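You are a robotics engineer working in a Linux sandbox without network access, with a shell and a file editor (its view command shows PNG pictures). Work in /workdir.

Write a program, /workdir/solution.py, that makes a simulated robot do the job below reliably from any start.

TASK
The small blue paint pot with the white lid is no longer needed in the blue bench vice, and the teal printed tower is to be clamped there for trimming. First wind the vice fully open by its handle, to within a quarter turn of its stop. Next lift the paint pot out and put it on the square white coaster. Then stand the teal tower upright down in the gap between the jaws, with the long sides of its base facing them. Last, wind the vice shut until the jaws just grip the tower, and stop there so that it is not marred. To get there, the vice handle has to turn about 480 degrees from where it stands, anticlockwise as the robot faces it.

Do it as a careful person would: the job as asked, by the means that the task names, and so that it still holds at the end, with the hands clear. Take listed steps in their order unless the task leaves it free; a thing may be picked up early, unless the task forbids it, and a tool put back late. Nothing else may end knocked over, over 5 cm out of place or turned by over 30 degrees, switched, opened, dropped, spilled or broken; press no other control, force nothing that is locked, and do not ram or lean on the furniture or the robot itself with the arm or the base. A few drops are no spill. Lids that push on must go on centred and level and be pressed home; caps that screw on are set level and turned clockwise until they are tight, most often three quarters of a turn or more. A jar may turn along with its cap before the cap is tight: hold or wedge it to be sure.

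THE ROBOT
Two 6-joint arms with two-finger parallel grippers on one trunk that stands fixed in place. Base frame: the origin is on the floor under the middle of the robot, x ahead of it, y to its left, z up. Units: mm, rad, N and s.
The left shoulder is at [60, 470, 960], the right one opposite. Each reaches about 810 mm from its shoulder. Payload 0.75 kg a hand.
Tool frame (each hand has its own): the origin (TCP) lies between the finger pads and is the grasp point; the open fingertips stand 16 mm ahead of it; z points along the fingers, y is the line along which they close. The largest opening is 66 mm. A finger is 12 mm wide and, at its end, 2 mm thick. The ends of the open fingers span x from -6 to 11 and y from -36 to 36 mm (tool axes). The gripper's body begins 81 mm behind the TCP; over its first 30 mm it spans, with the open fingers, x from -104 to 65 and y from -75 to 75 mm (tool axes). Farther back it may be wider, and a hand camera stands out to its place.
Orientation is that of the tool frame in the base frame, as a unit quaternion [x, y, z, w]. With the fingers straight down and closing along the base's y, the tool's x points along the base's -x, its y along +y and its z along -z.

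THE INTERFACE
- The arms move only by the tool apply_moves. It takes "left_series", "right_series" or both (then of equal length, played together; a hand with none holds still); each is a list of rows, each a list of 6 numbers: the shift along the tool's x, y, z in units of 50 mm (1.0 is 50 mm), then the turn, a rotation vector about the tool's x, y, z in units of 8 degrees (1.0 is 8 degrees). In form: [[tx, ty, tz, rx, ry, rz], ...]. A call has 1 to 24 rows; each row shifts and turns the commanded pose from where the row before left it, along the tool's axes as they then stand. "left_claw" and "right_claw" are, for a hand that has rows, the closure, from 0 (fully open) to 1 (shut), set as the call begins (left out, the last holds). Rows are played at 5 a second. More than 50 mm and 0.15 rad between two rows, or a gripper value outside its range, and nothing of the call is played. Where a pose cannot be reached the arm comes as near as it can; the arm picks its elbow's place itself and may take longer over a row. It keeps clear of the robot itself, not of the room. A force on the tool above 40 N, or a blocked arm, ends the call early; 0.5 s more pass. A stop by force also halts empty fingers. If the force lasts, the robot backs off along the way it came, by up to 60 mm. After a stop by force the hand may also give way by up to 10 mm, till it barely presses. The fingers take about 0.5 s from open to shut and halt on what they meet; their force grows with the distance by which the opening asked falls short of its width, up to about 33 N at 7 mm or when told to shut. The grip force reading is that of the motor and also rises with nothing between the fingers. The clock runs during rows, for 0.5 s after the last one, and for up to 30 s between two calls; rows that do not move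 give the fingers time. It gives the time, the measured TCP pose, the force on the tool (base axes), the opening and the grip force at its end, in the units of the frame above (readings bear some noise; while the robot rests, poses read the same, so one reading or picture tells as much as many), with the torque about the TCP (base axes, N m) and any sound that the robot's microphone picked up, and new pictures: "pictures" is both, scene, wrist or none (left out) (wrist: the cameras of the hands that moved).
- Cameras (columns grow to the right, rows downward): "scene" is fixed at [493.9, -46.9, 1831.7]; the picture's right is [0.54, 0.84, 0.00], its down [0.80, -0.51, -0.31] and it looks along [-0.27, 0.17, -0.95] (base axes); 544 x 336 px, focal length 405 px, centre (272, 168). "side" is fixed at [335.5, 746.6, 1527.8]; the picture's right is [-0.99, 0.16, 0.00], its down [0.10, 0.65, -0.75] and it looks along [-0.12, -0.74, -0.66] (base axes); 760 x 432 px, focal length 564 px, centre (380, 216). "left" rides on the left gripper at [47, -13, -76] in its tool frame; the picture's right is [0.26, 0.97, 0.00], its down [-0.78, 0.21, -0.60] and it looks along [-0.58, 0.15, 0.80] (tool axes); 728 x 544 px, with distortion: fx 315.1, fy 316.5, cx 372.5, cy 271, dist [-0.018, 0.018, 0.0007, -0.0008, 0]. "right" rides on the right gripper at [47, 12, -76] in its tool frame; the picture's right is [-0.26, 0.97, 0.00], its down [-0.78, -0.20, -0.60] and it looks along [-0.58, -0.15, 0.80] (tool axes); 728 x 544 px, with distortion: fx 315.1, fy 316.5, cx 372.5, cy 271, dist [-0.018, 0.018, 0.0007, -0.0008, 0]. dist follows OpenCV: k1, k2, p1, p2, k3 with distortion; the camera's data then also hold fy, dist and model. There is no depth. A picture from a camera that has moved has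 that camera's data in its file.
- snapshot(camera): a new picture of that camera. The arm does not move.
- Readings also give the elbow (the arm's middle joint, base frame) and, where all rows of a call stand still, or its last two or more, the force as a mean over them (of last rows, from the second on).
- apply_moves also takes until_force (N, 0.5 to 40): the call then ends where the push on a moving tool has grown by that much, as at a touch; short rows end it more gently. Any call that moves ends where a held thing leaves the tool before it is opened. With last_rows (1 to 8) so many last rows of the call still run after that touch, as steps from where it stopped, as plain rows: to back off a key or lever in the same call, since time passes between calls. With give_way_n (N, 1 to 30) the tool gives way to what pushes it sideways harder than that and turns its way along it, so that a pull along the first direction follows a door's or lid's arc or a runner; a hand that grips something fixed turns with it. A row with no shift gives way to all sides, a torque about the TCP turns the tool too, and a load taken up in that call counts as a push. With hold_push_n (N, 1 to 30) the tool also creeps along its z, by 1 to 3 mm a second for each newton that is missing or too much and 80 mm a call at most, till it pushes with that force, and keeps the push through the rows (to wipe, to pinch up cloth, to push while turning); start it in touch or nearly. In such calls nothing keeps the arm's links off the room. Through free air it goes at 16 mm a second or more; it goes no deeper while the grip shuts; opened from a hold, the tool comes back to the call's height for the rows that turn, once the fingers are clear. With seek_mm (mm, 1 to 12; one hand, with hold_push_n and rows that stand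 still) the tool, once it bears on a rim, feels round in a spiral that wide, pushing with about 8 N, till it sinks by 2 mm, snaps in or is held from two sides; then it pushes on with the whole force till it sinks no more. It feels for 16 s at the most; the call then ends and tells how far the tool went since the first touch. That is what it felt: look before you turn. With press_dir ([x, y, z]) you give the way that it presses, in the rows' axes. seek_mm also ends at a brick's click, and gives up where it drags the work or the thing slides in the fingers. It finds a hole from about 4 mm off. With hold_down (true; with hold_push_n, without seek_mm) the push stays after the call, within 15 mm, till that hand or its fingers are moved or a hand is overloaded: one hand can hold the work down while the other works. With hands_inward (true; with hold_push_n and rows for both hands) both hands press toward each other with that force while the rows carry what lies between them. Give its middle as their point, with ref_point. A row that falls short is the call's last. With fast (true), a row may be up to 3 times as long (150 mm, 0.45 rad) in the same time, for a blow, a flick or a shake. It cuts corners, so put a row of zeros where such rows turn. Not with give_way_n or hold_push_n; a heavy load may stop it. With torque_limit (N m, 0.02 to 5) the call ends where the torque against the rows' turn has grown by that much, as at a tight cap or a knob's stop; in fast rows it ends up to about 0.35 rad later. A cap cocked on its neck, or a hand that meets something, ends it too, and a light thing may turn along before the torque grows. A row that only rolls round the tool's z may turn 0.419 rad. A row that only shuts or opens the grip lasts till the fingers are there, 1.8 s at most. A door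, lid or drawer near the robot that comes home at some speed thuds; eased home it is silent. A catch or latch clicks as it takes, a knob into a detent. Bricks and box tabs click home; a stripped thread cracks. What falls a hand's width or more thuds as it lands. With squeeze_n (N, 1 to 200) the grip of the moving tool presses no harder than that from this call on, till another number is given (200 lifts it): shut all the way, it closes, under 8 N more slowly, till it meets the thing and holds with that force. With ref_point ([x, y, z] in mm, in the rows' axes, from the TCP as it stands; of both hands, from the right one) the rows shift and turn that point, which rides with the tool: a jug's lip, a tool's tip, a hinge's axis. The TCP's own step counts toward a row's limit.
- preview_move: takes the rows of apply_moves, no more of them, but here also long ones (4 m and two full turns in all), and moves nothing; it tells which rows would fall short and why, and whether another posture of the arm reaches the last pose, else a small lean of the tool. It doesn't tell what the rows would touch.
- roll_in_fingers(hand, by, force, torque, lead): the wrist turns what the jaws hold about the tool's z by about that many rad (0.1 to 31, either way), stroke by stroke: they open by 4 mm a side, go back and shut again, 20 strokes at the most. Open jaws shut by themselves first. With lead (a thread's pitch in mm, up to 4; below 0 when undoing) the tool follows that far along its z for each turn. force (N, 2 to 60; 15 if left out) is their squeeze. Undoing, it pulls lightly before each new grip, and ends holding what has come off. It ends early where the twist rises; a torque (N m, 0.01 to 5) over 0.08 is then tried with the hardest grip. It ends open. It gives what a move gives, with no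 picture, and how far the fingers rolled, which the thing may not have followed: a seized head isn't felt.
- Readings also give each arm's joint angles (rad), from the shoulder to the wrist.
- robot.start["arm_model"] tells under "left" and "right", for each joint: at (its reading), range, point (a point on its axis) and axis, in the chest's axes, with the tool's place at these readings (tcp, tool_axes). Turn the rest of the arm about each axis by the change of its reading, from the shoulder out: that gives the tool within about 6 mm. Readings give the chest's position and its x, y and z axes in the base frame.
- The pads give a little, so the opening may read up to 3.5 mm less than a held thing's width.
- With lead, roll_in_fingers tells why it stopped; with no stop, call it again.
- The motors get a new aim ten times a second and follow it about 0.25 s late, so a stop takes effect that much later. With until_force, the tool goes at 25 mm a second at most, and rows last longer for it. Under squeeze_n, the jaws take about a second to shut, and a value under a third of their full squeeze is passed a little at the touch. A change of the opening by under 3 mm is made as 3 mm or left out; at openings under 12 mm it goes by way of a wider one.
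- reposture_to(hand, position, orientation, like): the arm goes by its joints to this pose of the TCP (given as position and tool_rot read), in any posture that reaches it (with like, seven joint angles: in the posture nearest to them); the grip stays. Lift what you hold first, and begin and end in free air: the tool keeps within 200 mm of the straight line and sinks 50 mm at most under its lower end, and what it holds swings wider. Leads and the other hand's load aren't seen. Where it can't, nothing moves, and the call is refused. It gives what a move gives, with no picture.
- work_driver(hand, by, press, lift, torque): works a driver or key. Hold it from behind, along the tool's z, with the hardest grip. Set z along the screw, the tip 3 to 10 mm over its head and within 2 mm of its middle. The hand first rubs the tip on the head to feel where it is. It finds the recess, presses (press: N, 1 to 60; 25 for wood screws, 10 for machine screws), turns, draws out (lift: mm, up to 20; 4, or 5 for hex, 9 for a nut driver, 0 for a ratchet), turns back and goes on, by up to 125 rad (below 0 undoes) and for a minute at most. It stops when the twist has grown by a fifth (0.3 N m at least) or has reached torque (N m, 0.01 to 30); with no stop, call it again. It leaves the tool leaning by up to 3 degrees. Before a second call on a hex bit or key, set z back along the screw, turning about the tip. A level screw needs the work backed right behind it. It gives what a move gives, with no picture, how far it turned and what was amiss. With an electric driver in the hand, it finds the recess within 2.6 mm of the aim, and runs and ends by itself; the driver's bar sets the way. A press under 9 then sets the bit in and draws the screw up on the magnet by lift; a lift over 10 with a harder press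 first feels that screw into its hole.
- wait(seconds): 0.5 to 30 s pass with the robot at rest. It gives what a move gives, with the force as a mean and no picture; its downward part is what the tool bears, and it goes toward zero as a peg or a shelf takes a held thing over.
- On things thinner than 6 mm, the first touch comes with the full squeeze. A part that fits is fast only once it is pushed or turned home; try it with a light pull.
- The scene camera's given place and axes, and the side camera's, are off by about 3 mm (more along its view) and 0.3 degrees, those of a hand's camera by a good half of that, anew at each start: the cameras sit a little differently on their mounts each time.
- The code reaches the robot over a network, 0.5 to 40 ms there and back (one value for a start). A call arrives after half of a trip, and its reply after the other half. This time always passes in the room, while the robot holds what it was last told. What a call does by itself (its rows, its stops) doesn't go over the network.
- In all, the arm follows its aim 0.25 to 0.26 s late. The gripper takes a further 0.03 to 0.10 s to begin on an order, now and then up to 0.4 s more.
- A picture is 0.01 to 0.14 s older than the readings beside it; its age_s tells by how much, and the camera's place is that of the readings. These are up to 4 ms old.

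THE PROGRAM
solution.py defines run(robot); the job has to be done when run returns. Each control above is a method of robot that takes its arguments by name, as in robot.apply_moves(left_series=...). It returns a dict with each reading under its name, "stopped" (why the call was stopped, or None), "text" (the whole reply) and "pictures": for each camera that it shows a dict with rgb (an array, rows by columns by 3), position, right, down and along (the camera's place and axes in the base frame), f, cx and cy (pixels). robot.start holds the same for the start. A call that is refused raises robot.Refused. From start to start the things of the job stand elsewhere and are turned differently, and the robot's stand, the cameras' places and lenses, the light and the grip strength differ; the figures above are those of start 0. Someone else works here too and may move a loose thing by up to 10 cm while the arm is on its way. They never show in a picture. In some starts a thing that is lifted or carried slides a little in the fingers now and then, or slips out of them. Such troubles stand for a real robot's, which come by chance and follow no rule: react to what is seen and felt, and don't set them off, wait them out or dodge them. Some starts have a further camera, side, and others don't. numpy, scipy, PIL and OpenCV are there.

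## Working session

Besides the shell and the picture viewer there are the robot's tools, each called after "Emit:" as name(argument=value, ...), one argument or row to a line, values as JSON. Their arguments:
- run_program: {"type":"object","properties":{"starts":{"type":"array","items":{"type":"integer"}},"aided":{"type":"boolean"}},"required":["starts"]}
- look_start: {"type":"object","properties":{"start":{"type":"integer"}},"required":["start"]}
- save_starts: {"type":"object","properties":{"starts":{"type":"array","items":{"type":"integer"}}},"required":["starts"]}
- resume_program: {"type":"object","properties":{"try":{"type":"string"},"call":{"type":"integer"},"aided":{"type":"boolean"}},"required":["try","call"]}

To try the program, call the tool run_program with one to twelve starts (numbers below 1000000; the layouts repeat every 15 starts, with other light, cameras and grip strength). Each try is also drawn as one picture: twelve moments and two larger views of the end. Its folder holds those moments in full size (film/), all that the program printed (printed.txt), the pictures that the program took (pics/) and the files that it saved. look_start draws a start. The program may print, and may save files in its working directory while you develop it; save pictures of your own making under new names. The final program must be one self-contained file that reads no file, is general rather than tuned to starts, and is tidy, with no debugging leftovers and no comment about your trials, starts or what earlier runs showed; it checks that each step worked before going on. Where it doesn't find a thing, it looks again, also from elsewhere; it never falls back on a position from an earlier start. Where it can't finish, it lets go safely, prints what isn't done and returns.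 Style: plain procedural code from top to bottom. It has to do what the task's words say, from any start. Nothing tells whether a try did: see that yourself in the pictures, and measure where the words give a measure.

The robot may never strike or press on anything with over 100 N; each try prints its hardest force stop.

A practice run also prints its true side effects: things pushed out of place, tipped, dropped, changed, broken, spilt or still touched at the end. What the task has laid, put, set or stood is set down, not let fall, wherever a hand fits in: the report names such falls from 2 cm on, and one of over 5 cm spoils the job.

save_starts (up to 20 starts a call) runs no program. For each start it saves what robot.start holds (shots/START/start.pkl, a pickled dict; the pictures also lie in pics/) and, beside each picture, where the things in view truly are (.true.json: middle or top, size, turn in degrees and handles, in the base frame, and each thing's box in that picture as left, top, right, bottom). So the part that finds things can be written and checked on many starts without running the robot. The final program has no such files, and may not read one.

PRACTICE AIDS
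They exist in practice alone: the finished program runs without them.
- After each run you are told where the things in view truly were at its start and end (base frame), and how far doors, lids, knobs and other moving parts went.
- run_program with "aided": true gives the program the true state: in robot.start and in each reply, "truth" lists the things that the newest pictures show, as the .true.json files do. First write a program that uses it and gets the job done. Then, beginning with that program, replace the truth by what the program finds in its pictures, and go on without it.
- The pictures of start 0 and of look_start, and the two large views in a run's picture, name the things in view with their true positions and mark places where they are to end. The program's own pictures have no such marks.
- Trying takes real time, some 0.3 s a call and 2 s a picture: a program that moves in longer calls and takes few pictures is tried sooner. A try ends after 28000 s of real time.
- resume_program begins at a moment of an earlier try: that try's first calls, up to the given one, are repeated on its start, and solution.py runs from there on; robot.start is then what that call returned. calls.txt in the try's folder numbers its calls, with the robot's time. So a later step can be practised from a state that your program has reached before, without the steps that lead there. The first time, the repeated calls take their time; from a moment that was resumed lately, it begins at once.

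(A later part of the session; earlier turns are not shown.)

```bash
cd /workdir; ls -la . src dev runs; cat src/a_shapes.py
```

```text
.:
total 88
drwxr-xr-x  9 agent agent  4096 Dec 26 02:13 .
drwxr-xr-x 22 root  root   4096 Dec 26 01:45 ..
-rw-r--r--  1 agent agent 23030 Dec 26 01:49 all.txt
-rw-r--r--  1 agent agent   616 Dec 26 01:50 crops.py
drwxr-xr-x  2 agent agent  4096 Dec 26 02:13 dev
-rw-r--r--  1 agent agent  2545 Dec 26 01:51 kin.py
-rw-r--r--  1 agent agent   617 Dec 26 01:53 mont.py
drwxr-xr-x  2 agent agent  4096 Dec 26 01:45 pics
drwxr-xr-x  9 agent agent  4096 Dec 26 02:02 runs
drwxr-xr-x 17 agent agent  4096 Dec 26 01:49 shots
-rw-r--r--  1 agent agent  4420 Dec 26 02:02 solution.py
drwxr-xr-x  2 agent agent  4096 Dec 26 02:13 src
drwxr-xr-x  3 agent agent  4096 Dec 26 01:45 start0
-rw-r--r--  1 agent agent   432 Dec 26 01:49 truth.py
drwxr-xr-x  2 agent agent  4096 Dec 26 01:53 v

dev:
total 400
drwxr-xr-x 2 agent agent   4096 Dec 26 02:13 .
drwxr-xr-x 9 agent agent   4096 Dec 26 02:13 ..
-rw-r--r-- 1 agent agent    951 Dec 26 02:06 D.json
-rw-r--r-- 1 agent agent   3803 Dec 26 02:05 ba.py
-rw-r--r-- 1 agent agent   3573 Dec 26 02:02 base.py
-rw-r--r-- 1 agent agent   1446 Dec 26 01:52 e1.py
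-rw-r--r-- 1 agent agent   1249 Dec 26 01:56 e2.py
-rw-r--r-- 1 agent agent    847 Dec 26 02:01 e3.py
-rw-r--r-- 1 agent agent   1199 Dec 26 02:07 fric.py
-rw-r--r-- 1 agent agent   1544 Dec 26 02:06 kinfit.py
-rw-r--r-- 1 agent agent 333170 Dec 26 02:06 poses.pkl
-rw-r--r-- 1 agent agent   1259 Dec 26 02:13 show.py
-rw-r--r-- 1 agent agent    446 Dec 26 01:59 t1.py
-rw-r--r-- 1 agent agent   1418 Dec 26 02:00 t2.py
-rw-r--r-- 1 agent agent   1774 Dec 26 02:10 t3.py
-rw-r--r-- 1 agent agent    882 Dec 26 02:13 t4.py
-rw-r--r-- 1 agent agent   1924 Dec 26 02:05 vice0.py
-rw-r--r-- 1 agent agent   7391 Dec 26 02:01 vis0.py

runs:
total 36
drwxr-xr-x 9 agent agent 4096 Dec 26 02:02 .
drwxr-xr-x 9 agent agent 4096 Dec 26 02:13 ..
drwxr-xr-x 4 agent agent 4096 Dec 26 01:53 002_start0
drwxr-xr-x 4 agent agent 4096 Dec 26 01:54 003_start0
drwxr-xr-x 4 agent agent 4096 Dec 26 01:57 004_start0
drwxr-xr-x 4 agent agent 4096 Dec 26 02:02 005_start0
drwxr-xr-x 4 agent agent 4096 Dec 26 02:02 005_start5
drwxr-xr-x 4 agent agent 4096 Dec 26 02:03 006_start0
drwxr-xr-x 4 agent agent 4096 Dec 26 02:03 006_start5

src:
total 36
drwxr-xr-x 2 agent agent  4096 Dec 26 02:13 .
drwxr-xr-x 9 agent agent  4096 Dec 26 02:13 ..
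-rw-r--r-- 1 agent agent  7737 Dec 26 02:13 a_shapes.py
-rw-r--r-- 1 agent agent 18779 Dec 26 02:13 b_vision.py
"""Open the bench vice, put the paint pot on the coaster and clamp the tower in the vice.

Poses are 4 x 4 matrices in mm; angles are in degrees. Unless a name says otherwise, poses are in
the bench frame: its origin lies on the bench top under the middle of the fixed jaw's face, x runs
along the spindle away from the handle, and z is up. Things are found by fitting their shapes to
the pictures, and each sight of the vice also corrects the readings of the arm that took it.
"""
import itertools

import cv2
import numpy as np
from scipy.spatial import ConvexHull
from scipy.spatial.transform import Rotation

HANDS = ("left", "right")
TO_OPEN = 480.0         # turn of the handle from where it stands to its stop
OPEN_GAP = 42.0         # between the jaws at the stop
FEED = 6.0 / 360        # travel of the jaw for a degree of the handle
SPINDLE_Z, GAP_FLOOR, JAW_TOP = 58.0, 68.0, 114.5
CRANK_ARM, KNOB_X = 60.0, -167.0
POT_RADIUS, POT_HALF = 20.0, 31.7
TOWER_BASE, TOWER_HALF = 22.0, 39.0
COASTER_TOP = 6.0


# ---------------------------------------------------------------- geometry

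def frame(shift=(0, 0, 0), turn=(0, 0, 0)):
    pose = np.eye(4)
    pose[:3, :3] = cv2.Rodrigues(np.radians(np.array(turn, float)))[0]
    pose[:3, 3] = shift
    return pose


def inverse(pose):
    return np.linalg.inv(pose)


def carry(pose, points):
    return points @ np.swapaxes(pose[..., :3, :3], -1, -2) + pose[..., None, :3, 3]


def nudged(pose, change):
    """The pose shifted and turned about its own origin, along the outer axes."""
    moved = frame(turn=change[3:6]) @ pose
    moved[:3, 3] = pose[:3, 3] + change[:3]
    return moved


def shifted(pose, shift):
    return frame(shift) @ pose


def difference(pose, origin):
    """The change for which nudged(origin, change) is the pose."""
    turn = Rotation.from_matrix(pose[:3, :3] @ origin[:3, :3].T).as_rotvec(degrees=True)
    return np.r_[pose[:3, 3] - origin[:3, 3], turn]


def slopes(function, x, step=0.01):
    value = function(x)
    return value, np.array([(function(x + d) - value) / step for d in np.eye(len(x)) * step]).T


def lean_of(pose):
    return np.degrees(np.arccos(np.clip(pose[2, 2], -1, 1)))


# ---------------------------------------------------------------- shapes

def block(x0, x1, half, z0, z1, bevel=0.0):
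    middle = np.array([(x0 + x1) / 2, 0, (z0 + z1) / 2])
    size = np.array([(x1 - x0) / 2, half, (z1 - z0) / 2])
    signs = np.array(list(itertools.product((-1, 1), repeat=3)))
    return np.unique(np.vstack([middle + signs * (size - bevel * (1 - e)) for e in np.eye(3)]), axis=0)


def lathe(profile, axis=2, at=(0, 0, 0), sides=24):
    a = np.arange(sides) * 2 * np.pi / sides
    rings = [np.c_[r * np.cos(a), r * np.sin(a), np.full(sides, h)] for r, h in profile]
    return np.roll(np.vstack(rings), axis - 2, axis=1) + at


def rounded(x0, x1, half, radius, levels):
    corners = [(x1 - radius, half - radius), (x0 + radius, half - radius),
               (x0 + radius, radius - half), (x1 - radius, radius - half)]
    return np.array([(x + (radius - inset) * np.cos(a), y + (radius - inset) * np.sin(a), z)
                     for inset, z in levels for quarter, (x, y) in enumerate(corners)
                     for a in (quarter + np.linspace(0, 1, 5)) * np.pi / 2])


def solid(colour, corners, step=2.5):
    """A convex part: its faces, and points along its edges with the two faces that meet there."""
    hull = ConvexHull(corners)
    normals, rows = hull.equations[:, :3], []
    for i, neighbours in enumerate(hull.neighbors):
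        for k, j in enumerate(neighbours):
            if j > i and normals[i] @ normals[j] < 0.9995:
                a, b = corners[np.delete(hull.simplices[i], k)]
                length = np.linalg.norm(b - a)
                count = max(1, round(length / step))
                rows += [np.r_[a + (b - a) * (m + 0.5) / count, (b - a) / length, normals[i], normals[j],
                               length / count] for m in range(count)]
    rows = np.array(rows)
    return dict(colour=colour, corners=corners, faces=np.unique(hull.equations.round(4), axis=0),
                at=rows[:, :3], along=rows[:, 3:6], one=rows[:, 6:9], other=rows[:, 9:12], length=rows[:, 12],
                sharp=(rows[:, 6:9] * rows[:, 9:12]).sum(1) < 0.8)


SHAPES = {
    "vice": [solid("blue", block(3.7, 32.3, 49.8, 69, JAW_TOP, 5.2)),
             solid("blue", block(4.2, 114.2, 31.6, 15.6, 69.7, 7)),
             solid("blue", rounded(-35, 103.3, 54.5, 25, [(0, 0), (0, 11), (5, 16.2)])),
             solid("steel", block(0.2, 3.6, 49.8, 70, JAW_TOP)),
             solid("steel", block(42, 104.3, 25, 70, 82.5)),
             solid("steel", block(-27.5, -4, 78.2, 0, 2)),
             solid("steel", block(72, 95.5, 78.2, 0, 2))],
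    "jaw": [solid("blue", block(-71, -45.3, 49.8, 69, JAW_TOP, 5.2)),
            solid("blue", block(-76, -46, 30, 25, 69.8, 5.2)),
            solid("steel", block(-45.3, -OPEN_GAP, 49.8, 70, JAW_TOP)),
            solid("steel", block(-55, 20, 16.4, 38.4, GAP_FLOOR))],
    "crank": [solid("steel", lathe([(10, -156.3), (10, -70)], 0)),
              solid("steel", lathe([(5, -CRANK_ARM), (5, CRANK_ARM)], 1, (-146.2, 0, 0), 16)),
              solid("steel", lathe([(8 * np.sin(a), CRANK_ARM + 8 * np.cos(a)) for a in np.linspace(0.15, 3, 9)],
                                   1, (-146.2, 0, 0), 16)),
              solid("black", lathe([(8.9, -191.7), (8.9, -142)], 0, (0, -CRANK_ARM, 0)))],
    "pot": [solid("paint", lathe([(17.8, -POT_HALF), (20.2, -28.8), (20.2, 9)])),
            solid("white", lathe([(20.2, 9), (20.2, 14.4), (17.2, 18.8)])),
            solid("white", lathe([(19.7, 18.8), (19.7, POT_HALF)]))],
    "tower": [solid("teal", block(-5, 5, 20, -36.5, TOWER_HALF)),
              solid("teal", block(-TOWER_BASE / 2, TOWER_BASE / 2, 25, -TOWER_HALF, -36.5))],
    "coaster": [solid("white", rounded(-47.5, 47.5, 47.5, 10, [(0, -COASTER_TOP), (0, 0)]))],
}
VICE = ("vice", "jaw", "crank")

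# Sections of a finger: z, then its spans in x and, from the face of its tip, in y (tool axes).
FINGER = [(16, (-6, 9), (0, 3)), (-20, (-18, 18), (3, 22)), (-55, (-30, 30), (7, 28)), (-80, (-20, 20), (7, 28))]
# Spans in x, y and z of the gripper's rail, its two camera mounts and the wrist.
BODY = [((-30, 30), (-76, 76), (-105, -76)), ((-116, -30), (-27, 27), (-140, -84)),
        ((30, 65), (-30, 30), (-111, -76)), ((-38, 38), (-38, 38), (-230, -105))]


def finger_points(opening, levels):
    table = np.array([(z, *xs, *ys) for z, xs, ys in FINGER[::-1]], float)
    x0, x1, y0, y1 = [np.interp(levels, table[:, 0], table[:, k]) for k in range(1, 5)]
    return np.vstack([np.c_[x, y + opening / 2, levels] for x in (x0, (x0 + x1) / 2, x1) for y in (y0, y1)])


def hand_points(opening):
    finger = finger_points(opening, np.arange(16, -81, -8.0))
    body = [list(itertools.product(*[np.linspace(a, b, 2 + (b - a) // 30) for a, b in box])) for box in BODY]
    return np.vstack([finger, finger * [1, -1, 1]] + body)


def vice_poses(wound):
    """Poses of the vice's parts with the handle wound in so far from its open stop."""
    return {"vice": np.eye(4), "jaw": frame((wound * FEED, 0, 0)),
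            "crank": frame((wound * FEED, 0, SPINDLE_Z), (wound, 0, 0))}


def knob_at(wound):
    return (vice_poses(wound)["crank"] @ [KNOB_X, -CRANK_ARM, 0, 1])[:3]


def distance_to(name, pose, points):
    local = (points - pose[:3, 3]) @ pose[:3, :3]
    gaps = []
    for part in SHAPES[name]:
        outside = np.maximum(part["corners"].min(0) - local, local - part["corners"].max(0))
        gaps.append(np.linalg.norm(np.maximum(outside, 0), axis=-1) + np.minimum(outside.max(-1), 0))
    return np.min(gaps, axis=0)
```

```bash
cd /workdir; cat src/b_vision.py
```

```text
# ---------------------------------------------------------------- pictures

def ramp(value, low, high):
    return np.clip((value - low) / (high - low), 0, 1)


def make_view(picture):
    """An undistorted picture with its lens, its camera's given pose and a map for each colour."""
    lens = np.array([[picture["f"], 0, picture["cx"]], [0, picture.get("fy", picture["f"]), picture["cy"]], [0, 0, 1.0]])
    rgb = np.ascontiguousarray(picture["rgb"], np.uint8)
    hidden = np.zeros(rgb.shape[:2], np.uint8)
    if "dist" in picture:
        rgb = cv2.undistort(rgb, lens, np.array(picture["dist"], float))
        hidden = 1 - cv2.undistort(hidden + 1, lens, np.array(picture["dist"], float))
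    lens[:2, 2] -= 0.5
    given = frame(picture["position"])
    given[:3, :3] = Rotation.from_matrix(np.c_[picture["right"], picture["down"], picture["along"]]).as_matrix()
    smooth = cv2.GaussianBlur(rgb.astype(np.float32) / 255, (0, 0), 0.7)
    hue, saturation, value = cv2.split(cv2.cvtColor(smooth, cv2.COLOR_RGB2HSV))
    lit = ramp(value * saturation, 0.02, 0.06)
    blue = ramp(abs(hue - 230), 38, 24) * lit
    wood = (abs(hue - 32) < 14) & (saturation > 0.25) & (value > 0.4)
    wood_saturation, wood_value = [np.median(m[wood]) if wood.sum() > 500 else usual
                                   for m, usual in ((saturation, 0.5), (value, 0.8))]
    colours = {"blue": blue * ramp(saturation, 0.12, 0.38),
               "paint": blue * ramp(saturation, 0.58, 0.72) * ramp(value, 0.2, 0.35),
               "teal": ramp(abs(hue - 175), 35, 20) * lit * ramp(saturation, 0.15, 0.45),
               "white": ramp(saturation / wood_saturation, 0.65, 0.35) * ramp(value / wood_value, 0.55, 0.75)}
    return dict(lens=lens, given=given, rgb=rgb, tone=np.sqrt(smooth), colours=colours, hidden=hidden,
                dark=(value < 0.36) & (saturation < 0.3))


def hide_fingers(view, tool, opening):
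    to_camera = inverse(view["given"]) @ tool
    for side, levels in itertools.product((-1, 1), ([16, -20], [-20, -55, -70])):
        points = carry(to_camera, finger_points(opening, np.array(levels, float)) * [1, side, 1])
        points[:, 2] = np.maximum(points[:, 2], 5)
        cv2.fillConvexPoly(view["hidden"], cv2.convexHull(project(view, points).astype(np.int32)), 1)
    near = cv2.dilate(view["hidden"], np.ones((25, 25), np.uint8))
    view["hidden"] = cv2.dilate(near & view["dark"], np.ones((5, 5), np.uint8))


def project(view, points):
    return points[:, :2] / points[:, 2:] * np.diag(view["lens"])[:2] + view["lens"][:2, 2]


def rays_at(view, pixels):
    return np.c_[(pixels - view["lens"][:2, 2]) / np.diag(view["lens"])[:2], np.ones(len(pixels))]


def pick(image, pixels):
    pixels = pixels.astype(np.float32)
    return cv2.remap(image, pixels[..., 0], pixels[..., 1], cv2.INTER_LINEAR, borderMode=cv2.BORDER_REPLICATE)


def depths(part, pose, rays):
    """How deep each of the camera's rays goes before it meets the part."""
    normals = part["faces"][:, :3] @ pose[:3, :3].T
    towards = rays @ normals.T
    crossing = (normals @ pose[:3, 3] - part["faces"][:, 3]) / np.where(abs(towards) < 1e-9, 1e-9, towards)
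    enter = np.where(towards < 0, crossing, -np.inf).max(1)
    leave = np.where(towards >= 0, crossing, np.inf).min(1)
    return np.where((enter < leave) & (leave > 0), enter, np.inf)


def visible_edges(view, poses, names):
    """Points on the edges of the named things that no thing hides; poses are in the camera's frame."""
    columns = []
    for name in names:
        pose = poses[name]
        for part in SHAPES[name]:
            sight = part["at"] + pose[:3, 3] @ pose[:3, :3]
            one, other = [(sight * part[face]).sum(1) < 0 for face in ("one", "other")]
            points = carry(pose, part["at"])
            k = np.flatnonzero(((one != other) | (one & part["sharp"])) & (points[:, 2] > 20))
            pixels = project(view, points[k])
            along = project(view, points[k] + part["along"][k] @ pose[:3, :3].T) - pixels
            outward = project(view, points[k] + 0.1 * (part["one"] + part["other"])[k] @ pose[:3, :3].T) - pixels
            scale = np.linalg.norm(along, axis=1) + 1e-9
            normal = np.c_[-along[:, 1], along[:, 0]] / scale[:, None]
            columns.append(dict(name=np.full(len(k), name), colour=np.full(len(k), part["colour"]), at=part["at"][k],
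                                pixel=pixels, depth=points[k, 2], rim=(one != other)[k],
                                normal=normal * np.where((normal * outward).sum(1) < 0, -1, 1)[:, None],
                                weight=np.minimum(scale * part["length"][k] / 3, 1.5)))
    edges = {key: np.concatenate([c[key] for c in columns]) for key in columns[0]}
    parts = [(part, pose) for name, pose in poses.items() for part in SHAPES[name]]
    rays = rays_at(view, edges["pixel"])
    keep = np.min([depths(part, pose, rays) for part, pose in parts], axis=0) > edges["depth"] - 0.7
    keep &= ((edges["pixel"] > 4) & (edges["pixel"] < np.array(view["hidden"].shape[::-1]) - 5)).all(1)
    keep[keep] = view["hidden"][tuple(edges["pixel"][keep, ::-1].astype(int).T)] == 0
    edges = {key: value[keep] for key, value in edges.items()}
    rays = rays_at(view, edges["pixel"] + 2.5 * edges["normal"])
    behind = np.array([depths(part, pose, rays) for part, pose in parts])
    colours = np.array([part["colour"] for part, _ in parts])
    edges["beyond"] = np.where(np.isinf(behind.min(0)), "", colours[behind.argmin(0)])
    return edges


def match_edges(view, edges, reach):
    """For each edge point, how far along its normal the picture has such an edge, and how clearly."""
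    if len(edges["at"]) == 0:
        return np.zeros(0), np.zeros(0)
    steps = np.arange(-reach - 1, reach + 1.01, 0.5)
    pixels = edges["pixel"][:, None] + steps[:, None] * edges["normal"][:, None]
    tone = pick(view["tone"], pixels)
    contrast = np.linalg.norm(tone[:, 4:] - tone[:, :-4], axis=2) / 0.12
    contrast = 0.6 * contrast / np.sqrt(1 + contrast ** 2 / 2)
    score, keyed = contrast, np.zeros(len(contrast), bool)
    for key, members in (("blue", ("blue", "paint")), ("teal", ("teal",)), ("white", ("white",))):
        sign = (np.isin(edges["colour"], members) * 1.0 - np.isin(edges["beyond"], members)) * edges["rim"] * ~keyed
        if sign.any():
            colour = pick(view["colours"][key], pixels)
            fall = np.maximum((colour[:, :-4] - colour[:, 4:]) * sign[:, None] / 0.25, 0)
            agreed = contrast * np.minimum(0.15 + fall, 1) * 1.5 + 0.05 * np.minimum(fall, 2)
            score = np.where(sign[:, None] != 0, agreed, score)
            keyed |= sign != 0
    steps = steps[2:-2]
    score = (score + 1e-6) * (pick(view["hidden"], pixels[:, 2:-2]) == 0)
    before, middle, after = score[:, :-2], score[:, 1:-1], score[:, 2:]
    peak = (middle >= before) & (middle > after) & (before > 0) & (after > 0)
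    best = np.arange(len(score)), (middle * peak * np.exp(-(steps[1:-1] / reach) ** 2)).argmax(1)
    bend = np.minimum(before[best] - 2 * middle[best] + after[best], -1e-6)
    offset = steps[1:-1][best[1]] + 0.25 * (before[best] - after[best]) / bend * peak[best]
    return offset, np.clip(middle[best] - 0.08, 0, 1) * peak[best]


def support(view, poses, names):
    """How much of the things' outline is in sight, and what share of that the picture bears out."""
    edges = visible_edges(view, poses, names)
    offset, clearness = match_edges(view, edges, 2.5)
    weight = edges["weight"] * edges["rim"] * (edges["beyond"] != edges["colour"])
    return weight.sum(), (weight * np.minimum(clearness / 0.3, 1) * (abs(offset) < 1.6)).sum() / (weight.sum() + 1e-6)


def fit(views, names, place, x, spread, reaches, expected=None):
    """Adjust x till the edges of the things at place(x, view) lie on those in the pictures.

    Returns x and the information that the pictures alone give about it.
    """
    x = np.array(x, float)
    expected = np.zeros(len(x)) if expected is None else np.array(expected, float)
    prior = inverse(spread) if np.ndim(spread) == 2 else np.diag(1.0 / np.square(spread))
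    information = np.zeros_like(prior)
    for reach in reaches:
        sets = [visible_edges(view, place(x, view), names) for view in views]
        matches = [match_edges(view, edges, reach) for view, edges in zip(views, sets)]
        weight = np.concatenate([edges["weight"] * clearness for edges, (_, clearness) in zip(sets, matches)])
        if weight.sum() < 3:
            break

        def misses(trial):
            out = []
            for view, edges, (offset, _) in zip(views, sets, matches):
                poses, points = place(trial, view), np.zeros_like(edges["at"])
                for name in names:
                    points[edges["name"] == name] = carry(poses[name], edges["at"][edges["name"] == name])
                out.append(((project(view, points) - edges["pixel"]) * edges["normal"]).sum(1) - offset)
            return np.concatenate(out)

        miss, jacobian = slopes(misses, x)
        for tightness in (0.6, 0.36, 0.24, 0.18):
            scale = max(0.6, reach * tightness)
            trust = weight / (1 + (miss / scale) ** 2) ** 2 / (10 * scale ** 2)
            information = jacobian.T @ (jacobian * trust[:, None])
            step = -np.linalg.solve(information + prior, jacobian.T @ (trust * miss) + prior @ (x - expected))
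            x, miss = x + step, miss + jacobian @ step
    return x, information


def evidence_of(view):
    """For each colour, 1 where the picture has it, -1 where it has another and 0 where it cannot tell."""
    shown = 1 - np.maximum(view["hidden"], view["dark"] * 0.7)
    evidence = {key: 2 * colour - 1 for key, colour in view["colours"].items()}
    evidence["paint"] = np.maximum(evidence["paint"], view["colours"]["white"] - 1)
    evidence["teal"] = np.maximum(evidence["teal"], -0.6)
    return {key: (value * shown).astype(np.float32) for key, value in evidence.items()}


def best_cover(view, evidence, poses, reach):
    """The shift in the picture at which the things cover most of their colours, its score and their area."""
    parts = [(part["colour"], carry(pose, part["corners"])) for name, pose in poses.items() for part in SHAPES[name]]
    if min(points[:, 2].min() for _, points in parts) < 15:
        return np.zeros(2), -np.inf, 1
    outlines = [(colour, project(view, points)) for colour, points in sorted(parts, key=lambda p: -p[1][:, 2].mean())]
    pixels = np.vstack([outline for colour, outline in outlines if colour in evidence])
    low = np.floor(np.maximum(pixels.min(0), -reach)).astype(int)
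    size = np.ceil(np.minimum(pixels.max(0), np.array(view["hidden"].shape[::-1]) + reach)).astype(int) + 1 - low
    if size.min() < 2:
        return np.zeros(2), -np.inf, 1
    keys = [key for key in evidence if any(colour == key for colour, _ in outlines)]
    labels = np.zeros(size[::-1], np.uint8)
    for colour, outline in outlines:
        hull = cv2.convexHull(np.round((outline - low) * 8).astype(np.int32))
        cv2.fillConvexPoly(labels, hull, keys.index(colour) + 1 if colour in keys else 0, shift=3)
    window = np.float32([[1, 0, reach - low[0]], [0, 1, reach - low[1]]])
    scores = sum(cv2.matchTemplate(cv2.warpAffine(evidence[key], window, tuple(map(int, size + 2 * reach))),
                                   np.float32(labels == k + 1), cv2.TM_CCORR) for k, key in enumerate(keys))
    _, score, _, place = cv2.minMaxLoc(scores)
    return np.array(place, float) - reach, score, max(1, (labels > 0).sum())


def blobs(view, colour, least):
    """Middles and areas of the picture's patches of a colour, the largest first."""
    mask = np.uint8((view["colours"][colour] > 0.5) & (view["hidden"] == 0))
    mask = cv2.morphologyEx(mask, cv2.MORPH_CLOSE, np.ones((3, 3), np.uint8))
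    _, _, stats, middles = cv2.connectedComponentsWithStats(mask)
    return [(middles[k], stats[k, 4]) for k in 1 + np.argsort(-stats[1:, 4]) if stats[k, 4] >= least]


def at_height(view, camera, pixel, height):
    """Where the ray through a pixel comes down to this height; far off if it does not."""
    ray = camera[:3, :3] @ rays_at(view, np.array([pixel]))[0]
    return camera[:3, 3] + ray * max(camera[2, 3] - height, 1) / max(-ray[2], 0.02)


def place_by_colour(view, camera, evidence, poses_at, stance, pixel, reach):
    """Stand a thing at its stance's height on the ray through a pixel and slide it onto its colours."""
    pose = stance.copy()
    pose[:3, 3] = at_height(view, camera, pixel, stance[2, 3])
    shift, score, area = best_cover(view, evidence, poses_at(inverse(camera) @ pose), reach)
    pose[:3, 3] = at_height(view, camera, pixel + shift, stance[2, 3])
    return score, score / area, pose


# ---------------------------------------------------------------- finding the vice

def vice_in(bench, wound):
    """Poses of the vice's parts in the frame in which the bench has this pose."""
    return {name: bench @ pose for name, pose in vice_poses(wound).items()}


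def find_bench(views):
    """The bench frame in the base frame, from the fixed cameras, and how well they bear it out."""
    middle, guesses = frame((20, 0, 60)), []
    for view in views:
        evidence = {"blue": evidence_of(view)["blue"]}
        for pixel, _ in blobs(view, "blue", 300)[:4]:
            tried = [place_by_colour(view, view["given"], evidence, lambda p: vice_in(p @ inverse(middle), TO_OPEN),
                                     frame((0, 0, height), (0, 0, yaw)), pixel, 16)
                     for height in range(760, 1081, 40) for yaw in range(-60, 61, 10)]
            guesses += [(share, pose @ inverse(middle)) for _, share, pose in sorted(tried, key=lambda t: -t[0])[:2]]
    best = (None, 0)
    for _, guess in sorted(guesses, key=lambda g: -g[0])[:6]:
        def place(x, view):
            k = 4 + 6 * [v is view for v in views].index(True)
            bench = nudged(guess, np.r_[x[:3], 0, 0, x[3]])
            return vice_in(inverse(nudged(view["given"], x[k:k + 6])) @ bench, TO_OPEN)

        spread = [30, 30, 40, 10] + [3, 3, 4, 0.3, 0.3, 0.3] * len(views)
        x, _ = fit(views, ("vice", "jaw"), place, np.zeros(len(spread)), spread, (10, 8, 6, 4, 3, 2.5, 2))
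        shares = [share * min(1, seen / 60) for seen, share in (support(v, place(x, v), ("vice", "jaw")) for v in views)]
        if np.mean(shares) > best[1]:
            best = (nudged(guess, np.r_[x[:3], 0, 0, x[3]]), np.mean(shares))
    return best


def find_wound(views, cameras, others, about, within):
    """How far the handle is wound in, taken to lie within so many degrees of a value."""
    def poses_for(wound, view):
        camera = cameras[[v is view for v in views].index(True)]
        return {name: inverse(camera) @ pose for name, pose in {**vice_poses(wound), **others}.items()}

    def backing(wound):
        return sum(seen * (share - 0.35) for seen, share in (support(v, poses_for(wound, v), ("crank",)) for v in views))

    guess = max(np.arange(about - within, about + within + 1, 3.0), key=backing)
    x, _ = fit(views, ("crank",), lambda x, view: poses_for(x[0], view), [guess], [5], (4, 3, 2), [guess])
    return x[0], backing(x[0])


# ---------------------------------------------------------------- finding loose things

def stances_of(name):
    """The ways a thing can come to rest, as poses with the height of its origin."""
    def stance(height, yaw, tilt):
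        return frame((0, 0, height), (0, 0, yaw)) @ frame(turn=(0, tilt, 0))

    if name == "coaster":
        return [stance(COASTER_TOP, yaw, 0) for yaw in range(0, 90, 10)]
    if name == "tower":
        return ([stance(floor + TOWER_HALF, yaw, 0) for floor in (0, GAP_FLOOR) for yaw in range(0, 180, 12)]
                + [stance(8, yaw, 94.5) for yaw in range(0, 360, 15)]
                + [stance(22.5, yaw, 93.8) @ frame(turn=(0, 0, 90)) for yaw in range(0, 360, 15)]
                + [stance(JAW_TOP + 8, yaw, 90) for yaw in range(0, 360, 20)])
    return ([stance(floor + POT_HALF, 0, tilt) for floor in (3, GAP_FLOOR) for tilt in (0, 180)]
            + [stance(floor + POT_RADIUS, yaw, 90) for floor in (0, GAP_FLOOR) for yaw in range(0, 360, 20)]
            + [stance(height, yaw, tilt) for height, tilt in ((118, 25), (128, 50), (133, 72), (135, 95))
               for yaw in range(0, 360, 30)])


def refine(views, name, guess, others, spread, reaches=(10, 7, 5, 3, 2.5)):
    """Fit a thing near a guess. Returns its pose, how much of it is in sight and the share borne out."""
    def place(x, view):
        return {key: inverse(view["camera"]) @ pose for key, pose in {**others, name: guess @ frame(x[:3], x[3:])}.items()}

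    x, _ = fit(views, (name,), place, np.zeros(6), spread, reaches)
    seen, share = np.array([support(view, place(x, view), (name,)) for view in views]).T
    return guess @ frame(x[:3], x[3:]), seen.sum(), seen @ share / (seen.sum() + 1e-6)


def freedom(name, pose):
    """How far a resting thing's pose may differ from a guess, along and about its own axes."""
    if name == "pot":
        return [10, 10, 10, 12, 12, 0.01]
    up = abs(pose[2, :3])
    on_bench = pose[2, 3] < TOWER_HALF + 10
    return np.r_[12 - (9 if on_bench else 4) * up, (1.0 if on_bench else 6) + 14 * up]


def search(view, name, others):
    """Look for a thing anywhere on the bench near the vice. Returns its pose or None."""
    colour = SHAPES[name][0]["colour"]
    evidence = {key: value for key, value in evidence_of(view).items() if key in [p["colour"] for p in SHAPES[name]]}
    guesses = []
    for pixel, area in blobs(view, colour, 25)[:12]:
        spot = at_height(view, view["camera"], pixel, 40)
        pixels_per_mm = view["lens"][0, 0] / np.linalg.norm(spot - view["camera"][:3, 3])
        if not (-160 < spot[0] < 330 and abs(spot[1]) < 440) or area < (2500 if name == "coaster" else 150) * pixels_per_mm ** 2:
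            continue
        tried = [place_by_colour(view, view["camera"], evidence, lambda p: {name: p}, stance, pixel,
                                 int(4 + 22 * pixels_per_mm)) for stance in stances_of(name)]
        tried = [t for t in tried if t[2][2, 3] < 60 or distance_to("vice", np.eye(4), t[2][:3, 3]) < 50]
        guesses += [t for t in sorted(tried, key=lambda t: -t[0])[:4] if t[1] > 0.2]
    best, best_score = None, 0
    for _, _, guess in sorted(guesses, key=lambda g: -g[1])[:8]:
        pose, seen, share = refine([view], name, guess, others, freedom(name, guess))
        _, cover, area = best_cover(view, evidence, {name: inverse(view["camera"]) @ pose}, 1)
        if seen > 12 and share > 0.55 and cover > 0.25 * area and share * cover > best_score:
            best, best_score = pose, share * cover
    return best
```

```bash
cd /workdir; cat kin.py truth.py mont.py dev/base.py dev/show.py dev/t4.py
```

```text
import numpy as np
from scipy.spatial.transform import Rotation as Rot
from truth import *
class Arm:
    def __init__(s,d,h):
        m=d['arm_model'][h]; s.idx=[0,1,3,4,5,6]
        s.at=np.array(m['at'])[s.idx]; s.ax=np.array(m['axis'])[s.idx]; s.ax/=np.linalg.norm(s.ax,axis=1)[:,None]
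        s.pt=np.array(m['point'])[s.idx]+d['chest position']; s.rg=np.array(m['range'])[s.idx]
        s.tcp=np.array(m['tcp'])+d['chest position']; s.R=Rot.from_matrix(np.array(m['tool_axes']).T).as_matrix()
    def fk(s,q,full=False):
        R=np.eye(3);t=np.zeros(3);A=[];P=[]
        for i in range(6):
            A.append(R@s.ax[i]);P.append(R@s.pt[i]+t)
            Ri=Rot.from_rotvec(s.ax[i]*(q[i]-s.at[i])).as_matrix()
            t=t+R@(s.pt[i]-Ri@s.pt[i]);R=R@Ri
        p=R@s.tcp+t
        if full: return p,R@s.R,np.array(A),np.array(P)
        return p,R@s.R
    def jac(s,q):
        p,R,A,P=s.fk(q,True)
        return np.vstack([np.cross(A,p-P).T,A.T])
    def ik(s,p,R,q0,n=60):
        q=np.array(q0,float)
        for _ in range(n):
            pp,RR,A,P=s.fk(q,True)
            e=np.r_[p-pp,200*Rot.from_matrix(R@RR.T).as_rotvec()]
            if np.linalg.norm(e)<.05:break
            J=np.vstack([np.cross(A,pp-P).T,200*A.T])
            dq=np.linalg.solve(J.T@J+25*np.eye(6),J.T@e)
            dq*=min(1,.3/np.abs(dq).max())
            q=np.clip(q+dq,s.rg[:,0],s.rg[:,1])
        return q,np.linalg.norm(e)
R0=np.array([[-1,0,0],[0,1,0],[0,0,-1.]])
def ori(tilt,yaw=0,roll=0):
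    return Rot.from_euler('z',yaw,degrees=True).as_matrix()@Rot.from_euler('y',-tilt,degrees=True).as_matrix()@R0@Rot.from_euler('z',roll,degrees=True).as_matrix()
if __name__=='__main__':
    np.set_printoptions(precision=2,suppress=True,linewidth=200)
    d=start(0)
    for h in('left','right'):
        a=Arm(d,h)
        print(h, [np.linalg.norm(a.pt[i+1]-a.pt[i]) for i in range(5)], np.linalg.norm(a.tcp-a.pt[5]))
    a=Arm(d,'left')
    for tilt,yaw in[(30,0),(45,0),(60,0),(75,0),(90,0),(60,-30),(75,-30),(60,-45)]:
        print('tilt',tilt,'yaw',yaw, ori(tilt,yaw)[:,2])
        for kx,ky in[(183,20),(183,70),(333,-80),(333,70)]:
            q=a.at.copy();Q=[];E=[]
            for t in np.linspace(0,1,8):
                q,e=a.ik(a.tcp*(1-t)+t*np.array([kx,ky,978]),ori(tilt*t,yaw*t),q)
            for th in np.radians(np.arange(0,361,20)):
                q,e=a.ik(np.array([kx,ky+60*np.sin(th),918+60*np.cos(th)]),ori(tilt,yaw),q);Q.append(q);E.append(e)
            Q=np.array(Q);print('  ',kx,ky,Q.min(0),Q.max(0),round(max(E),1))
import json,glob,pickle,numpy as np
def truth(s):
    T={}
    for f in sorted(glob.glob(f'shots/{s}/pics/000_*.true.json')):
        for t in json.load(open(f))['things']:
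            t=dict(t); b=t.pop('box',None)
            T.setdefault(t['name'],t).setdefault('boxes',{})
            if b: T[t['name']]['boxes'][f.split('_')[-1].split('.')[0]]=b
    return T
def start(s): return pickle.load(open(f'shots/{s}/start.pkl','rb'))
import sys,cv2,numpy as np
out,cols,sc=sys.argv[1],int(sys.argv[2]),float(sys.argv[3])
ims=[cv2.imread(f) for f in sys.argv[4:]]
H=max(i.shape[0] for i in ims);W=max(i.shape[1] for i in ims)
o=[]
for f,i in zip(sys.argv[4:],ims):
    c=np.zeros((H,W,3),np.uint8);c[:i.shape[0],:i.shape[1]]=i
    c=cv2.resize(c,None,fx=sc,fy=sc,interpolation=cv2.INTER_AREA if sc<1 else cv2.INTER_CUBIC)
    cv2.putText(c,'/'.join(f.split('/')[-3:]).replace('pics/','')[-30:],(3,14),0,.45,(0,255,255),1);o.append(c)
while len(o)%cols:o.append(o[0]*0)
cv2.imwrite(out,np.vstack([np.hstack(o[i:i+cols]) for i in range(0,len(o),cols)]))
import numpy as np, cv2, pickle
from scipy.spatial.transform import Rotation as Rot
np.set_printoptions(precision=1,suppress=True,linewidth=200)
R0=np.array([[-1,0,0],[0,1,0],[0,0,-1.]])
def rz(a): return Rot.from_euler('z',a,degrees=True).as_matrix()
def ry(a): return Rot.from_euler('y',a,degrees=True).as_matrix()
def rx(a): return Rot.from_euler('x',a,degrees=True).as_matrix()
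def ori(tilt,yaw=0,roll=0): return rz(yaw)@ry(-tilt)@R0@rz(roll)
S={}
LOG=[]
def meas(h,r=None):
    r=r or S['r']
    return np.array(r[h+'_position'],float),Rot.from_quat(r[h+'_tool_rot']).as_matrix()
def init(robot):
    S['robot']=robot;S['r']=robot.start
    for h in('left','right'): S[h]=meas(h)
    LOG.append(('start',robot.start))
def rows(h,way,step=40,turn=7.5):
    p,R=S[h];out=[]
    for p1,R1 in way:
        p1=np.array(p1,float);w=Rot.from_matrix(R.T@R1).as_rotvec()
        n=max(1,int(np.ceil(max(np.linalg.norm(p1-p)/step,np.degrees(np.linalg.norm(w))/turn))))
        d=(p1-p)/n
        for i in range(n):
            out.append(list(R.T@d/50)+list(np.degrees(w/n)/8));p=p+d;R=R@Rot.from_rotvec(w/n).as_matrix()
    S[h]=(p,R)
    return [[float(v) for v in r] for r in out]
def show(h,tag=''):
    r=S['r'];p,R=meas(h)
    print(tag,h,'t=%.1f'%r['clock'],'p',p,'err',p-S[h][0],'rot',np.degrees(Rot.from_matrix(R@S[h][1].T).as_rotvec()),'F',np.array(r[h+'_force']),'w',r[h+'_gripper_width'],r[h+'_finger_force'],r['stopped'] or '')
def go(h,way,tag='',step=40,turn=7.5,still=0,pictures=None,claw=None,**k):
    rr=rows(h,way,step,turn)+[[0.]*6]*still
    if claw is not None:k[h+'_claw']=claw
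    while rr:
        kk=dict(k)
        if len(rr)<=24 and pictures: kk['pictures']=pictures
        S['r']=S['robot'].apply_moves(**{h+'_series':rr[:24]},**kk);rr=rr[24:]
        if S['r']['stopped']:break
    show(h,tag);LOG.append((tag,S['r']))
    return S['r']
def snap(c,tag=''):
    r=S['robot'].snapshot(camera=c);LOG.append((tag,r));return r
def dump(): pickle.dump(LOG,open('log.pkl','wb'))
def TR(r,name):
    for t in r.get('truth') or []:
        if t['name'].endswith(name): return t
class Arm:
    def __init__(s,d,h):
        m=d['arm_model'][h]; s.idx=[0,1,3,4,5,6]
        s.at=np.array(m['at'])[s.idx]; s.ax=np.array(m['axis'])[s.idx]; s.ax/=np.linalg.norm(s.ax,axis=1)[:,None]
        s.pt=np.array(m['point'])[s.idx]+d['chest position']; s.rg=np.array(m['range'])[s.idx]
        s.tcp=np.array(m['tcp'])+d['chest position']; s.R=Rot.from_matrix(np.array(m['tool_axes']).T).as_matrix()
    def fk(s,q,full=False):
        R=np.eye(3);t=np.zeros(3);A=[];P=[]
        for i in range(6):
            A.append(R@s.ax[i]);P.append(R@s.pt[i]+t)
            Ri=Rot.from_rotvec(s.ax[i]*(q[i]-s.at[i])).as_matrix()
            t=t+R@(s.pt[i]-Ri@s.pt[i]);R=R@Ri
        p=R@s.tcp+t
        if full: return p,R@s.R,np.array(A),np.array(P)
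        return p,R@s.R
    def ik(s,p,R,q0,n=40):
        q=np.array(q0,float)
        for _ in range(n):
            pp,RR,A,P=s.fk(q,True)
            e=np.r_[p-pp,200*Rot.from_matrix(R@RR.T).as_rotvec()]
            if np.linalg.norm(e)<.1:break
            J=np.vstack([np.cross(A,pp-P).T,200*A.T])
            dq=np.linalg.solve(J.T@J+25*np.eye(6),J.T@e)
            dq*=min(1,.3/np.abs(dq).max())
            q=np.clip(q+dq,s.rg[:,0]+.06,s.rg[:,1]-.06)
        return q,np.linalg.norm(e)
def path_ok(a,q,p0,R0_,p1,R1):
    w=Rot.from_matrix(R0_.T@R1).as_rotvec()
    for t in np.linspace(0,1,8)[1:]:
        q,e=a.ik(p0+(p1-p0)*t,R0_@Rot.from_rotvec(w*t).as_matrix(),q)
        if e>1 or q[4]<.3:return None
    return q
import sys;sys.path+=['/workdir','/workdir/dev']
import glob
exec(''.join(open(f).read() for f in sorted(glob.glob('/workdir/src/[a-y]_*.py'))))
from truth import truth,start
import pickle,time
np.set_printoptions(precision=1,suppress=True,linewidth=220)
def draw(v,poses,names=None,size=500,box=None,text=''):
    e=visible_edges(v,poses,names or list(poses))
    if box is None and len(e['pixel']):
        lo,hi=e['pixel'].min(0),e['pixel'].max(0);c=(lo+hi)/2;w=max(60,int((hi-lo).max()*1.1+16))
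    elif box is None: c=np.array(v['rgb'].shape[1::-1])/2;w=v['rgb'].shape[1]
    else: c=np.array(box[:2],float);w=box[2]
    s=size/w
    M=np.array([[s,0,size/2-s*c[0]],[0,s,size/2-s*c[1]]])
    im=(255*(v['rgb']/255.)**.75).astype(np.uint8);im[v['hidden']>0,0]//=2
    im=cv2.warpAffine(im,M,(size,size),flags=cv2.INTER_CUBIC)
    for u,r in zip(e['pixel'],e['rim']):
        cv2.circle(im,tuple(((M[:,:2]@u+M[:,2])*8).astype(int)),8,(255,0,0) if r else (0,255,0),-1,cv2.LINE_AA,3)
    cv2.putText(im,text,(3,14),0,.5,(255,255,0),1)
    return im[...,::-1]
def sheet(ims,cols,out='/workdir/v/m.png'):
    ims=list(ims)
    while len(ims)%cols: ims.append(ims[0]*0)
    cv2.imwrite(out,np.vstack([np.hstack(ims[i:i+cols]) for i in range(0,len(ims),cols)]))
exec(open('/workdir/dev/show.py').read())
ims=[]
for s in map(int,sys.argv[2:]):
    d=start(s);T=truth(s);V=np.array(T['vice jaw']['centre'])+[25,0,-68];t0=time.time()
    views=[make_view(d['pictures'][c]) for c in sys.argv[1].split(',') if c in d['pictures']]
    B,sh=find_bench(views)
    out=[s,'bench',difference(B,frame(V))[[0,1,2,5]],round(sh,2)]
    for v in views: v['camera']=inverse(B)@v['given']
    others=vice_poses(480)
    for name,key in(('pot','settled paint pot'),('tower','stringy test tower'),('coaster','blank coaster')):
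        p=search(views[0],name,others)
        out+=[name,None if p is None else np.r_[(B@p)[:3,3]-T[key]['centre'],lean_of(p)]]
        if p is not None: others[name]=p
    print(*out,'%.1fs'%(time.time()-t0))
    ims.append(draw(views[0],{k:inverse(views[0]['camera'])@p for k,p in others.items()},size=400,text=str(s)))
sheet(ims,5)
```

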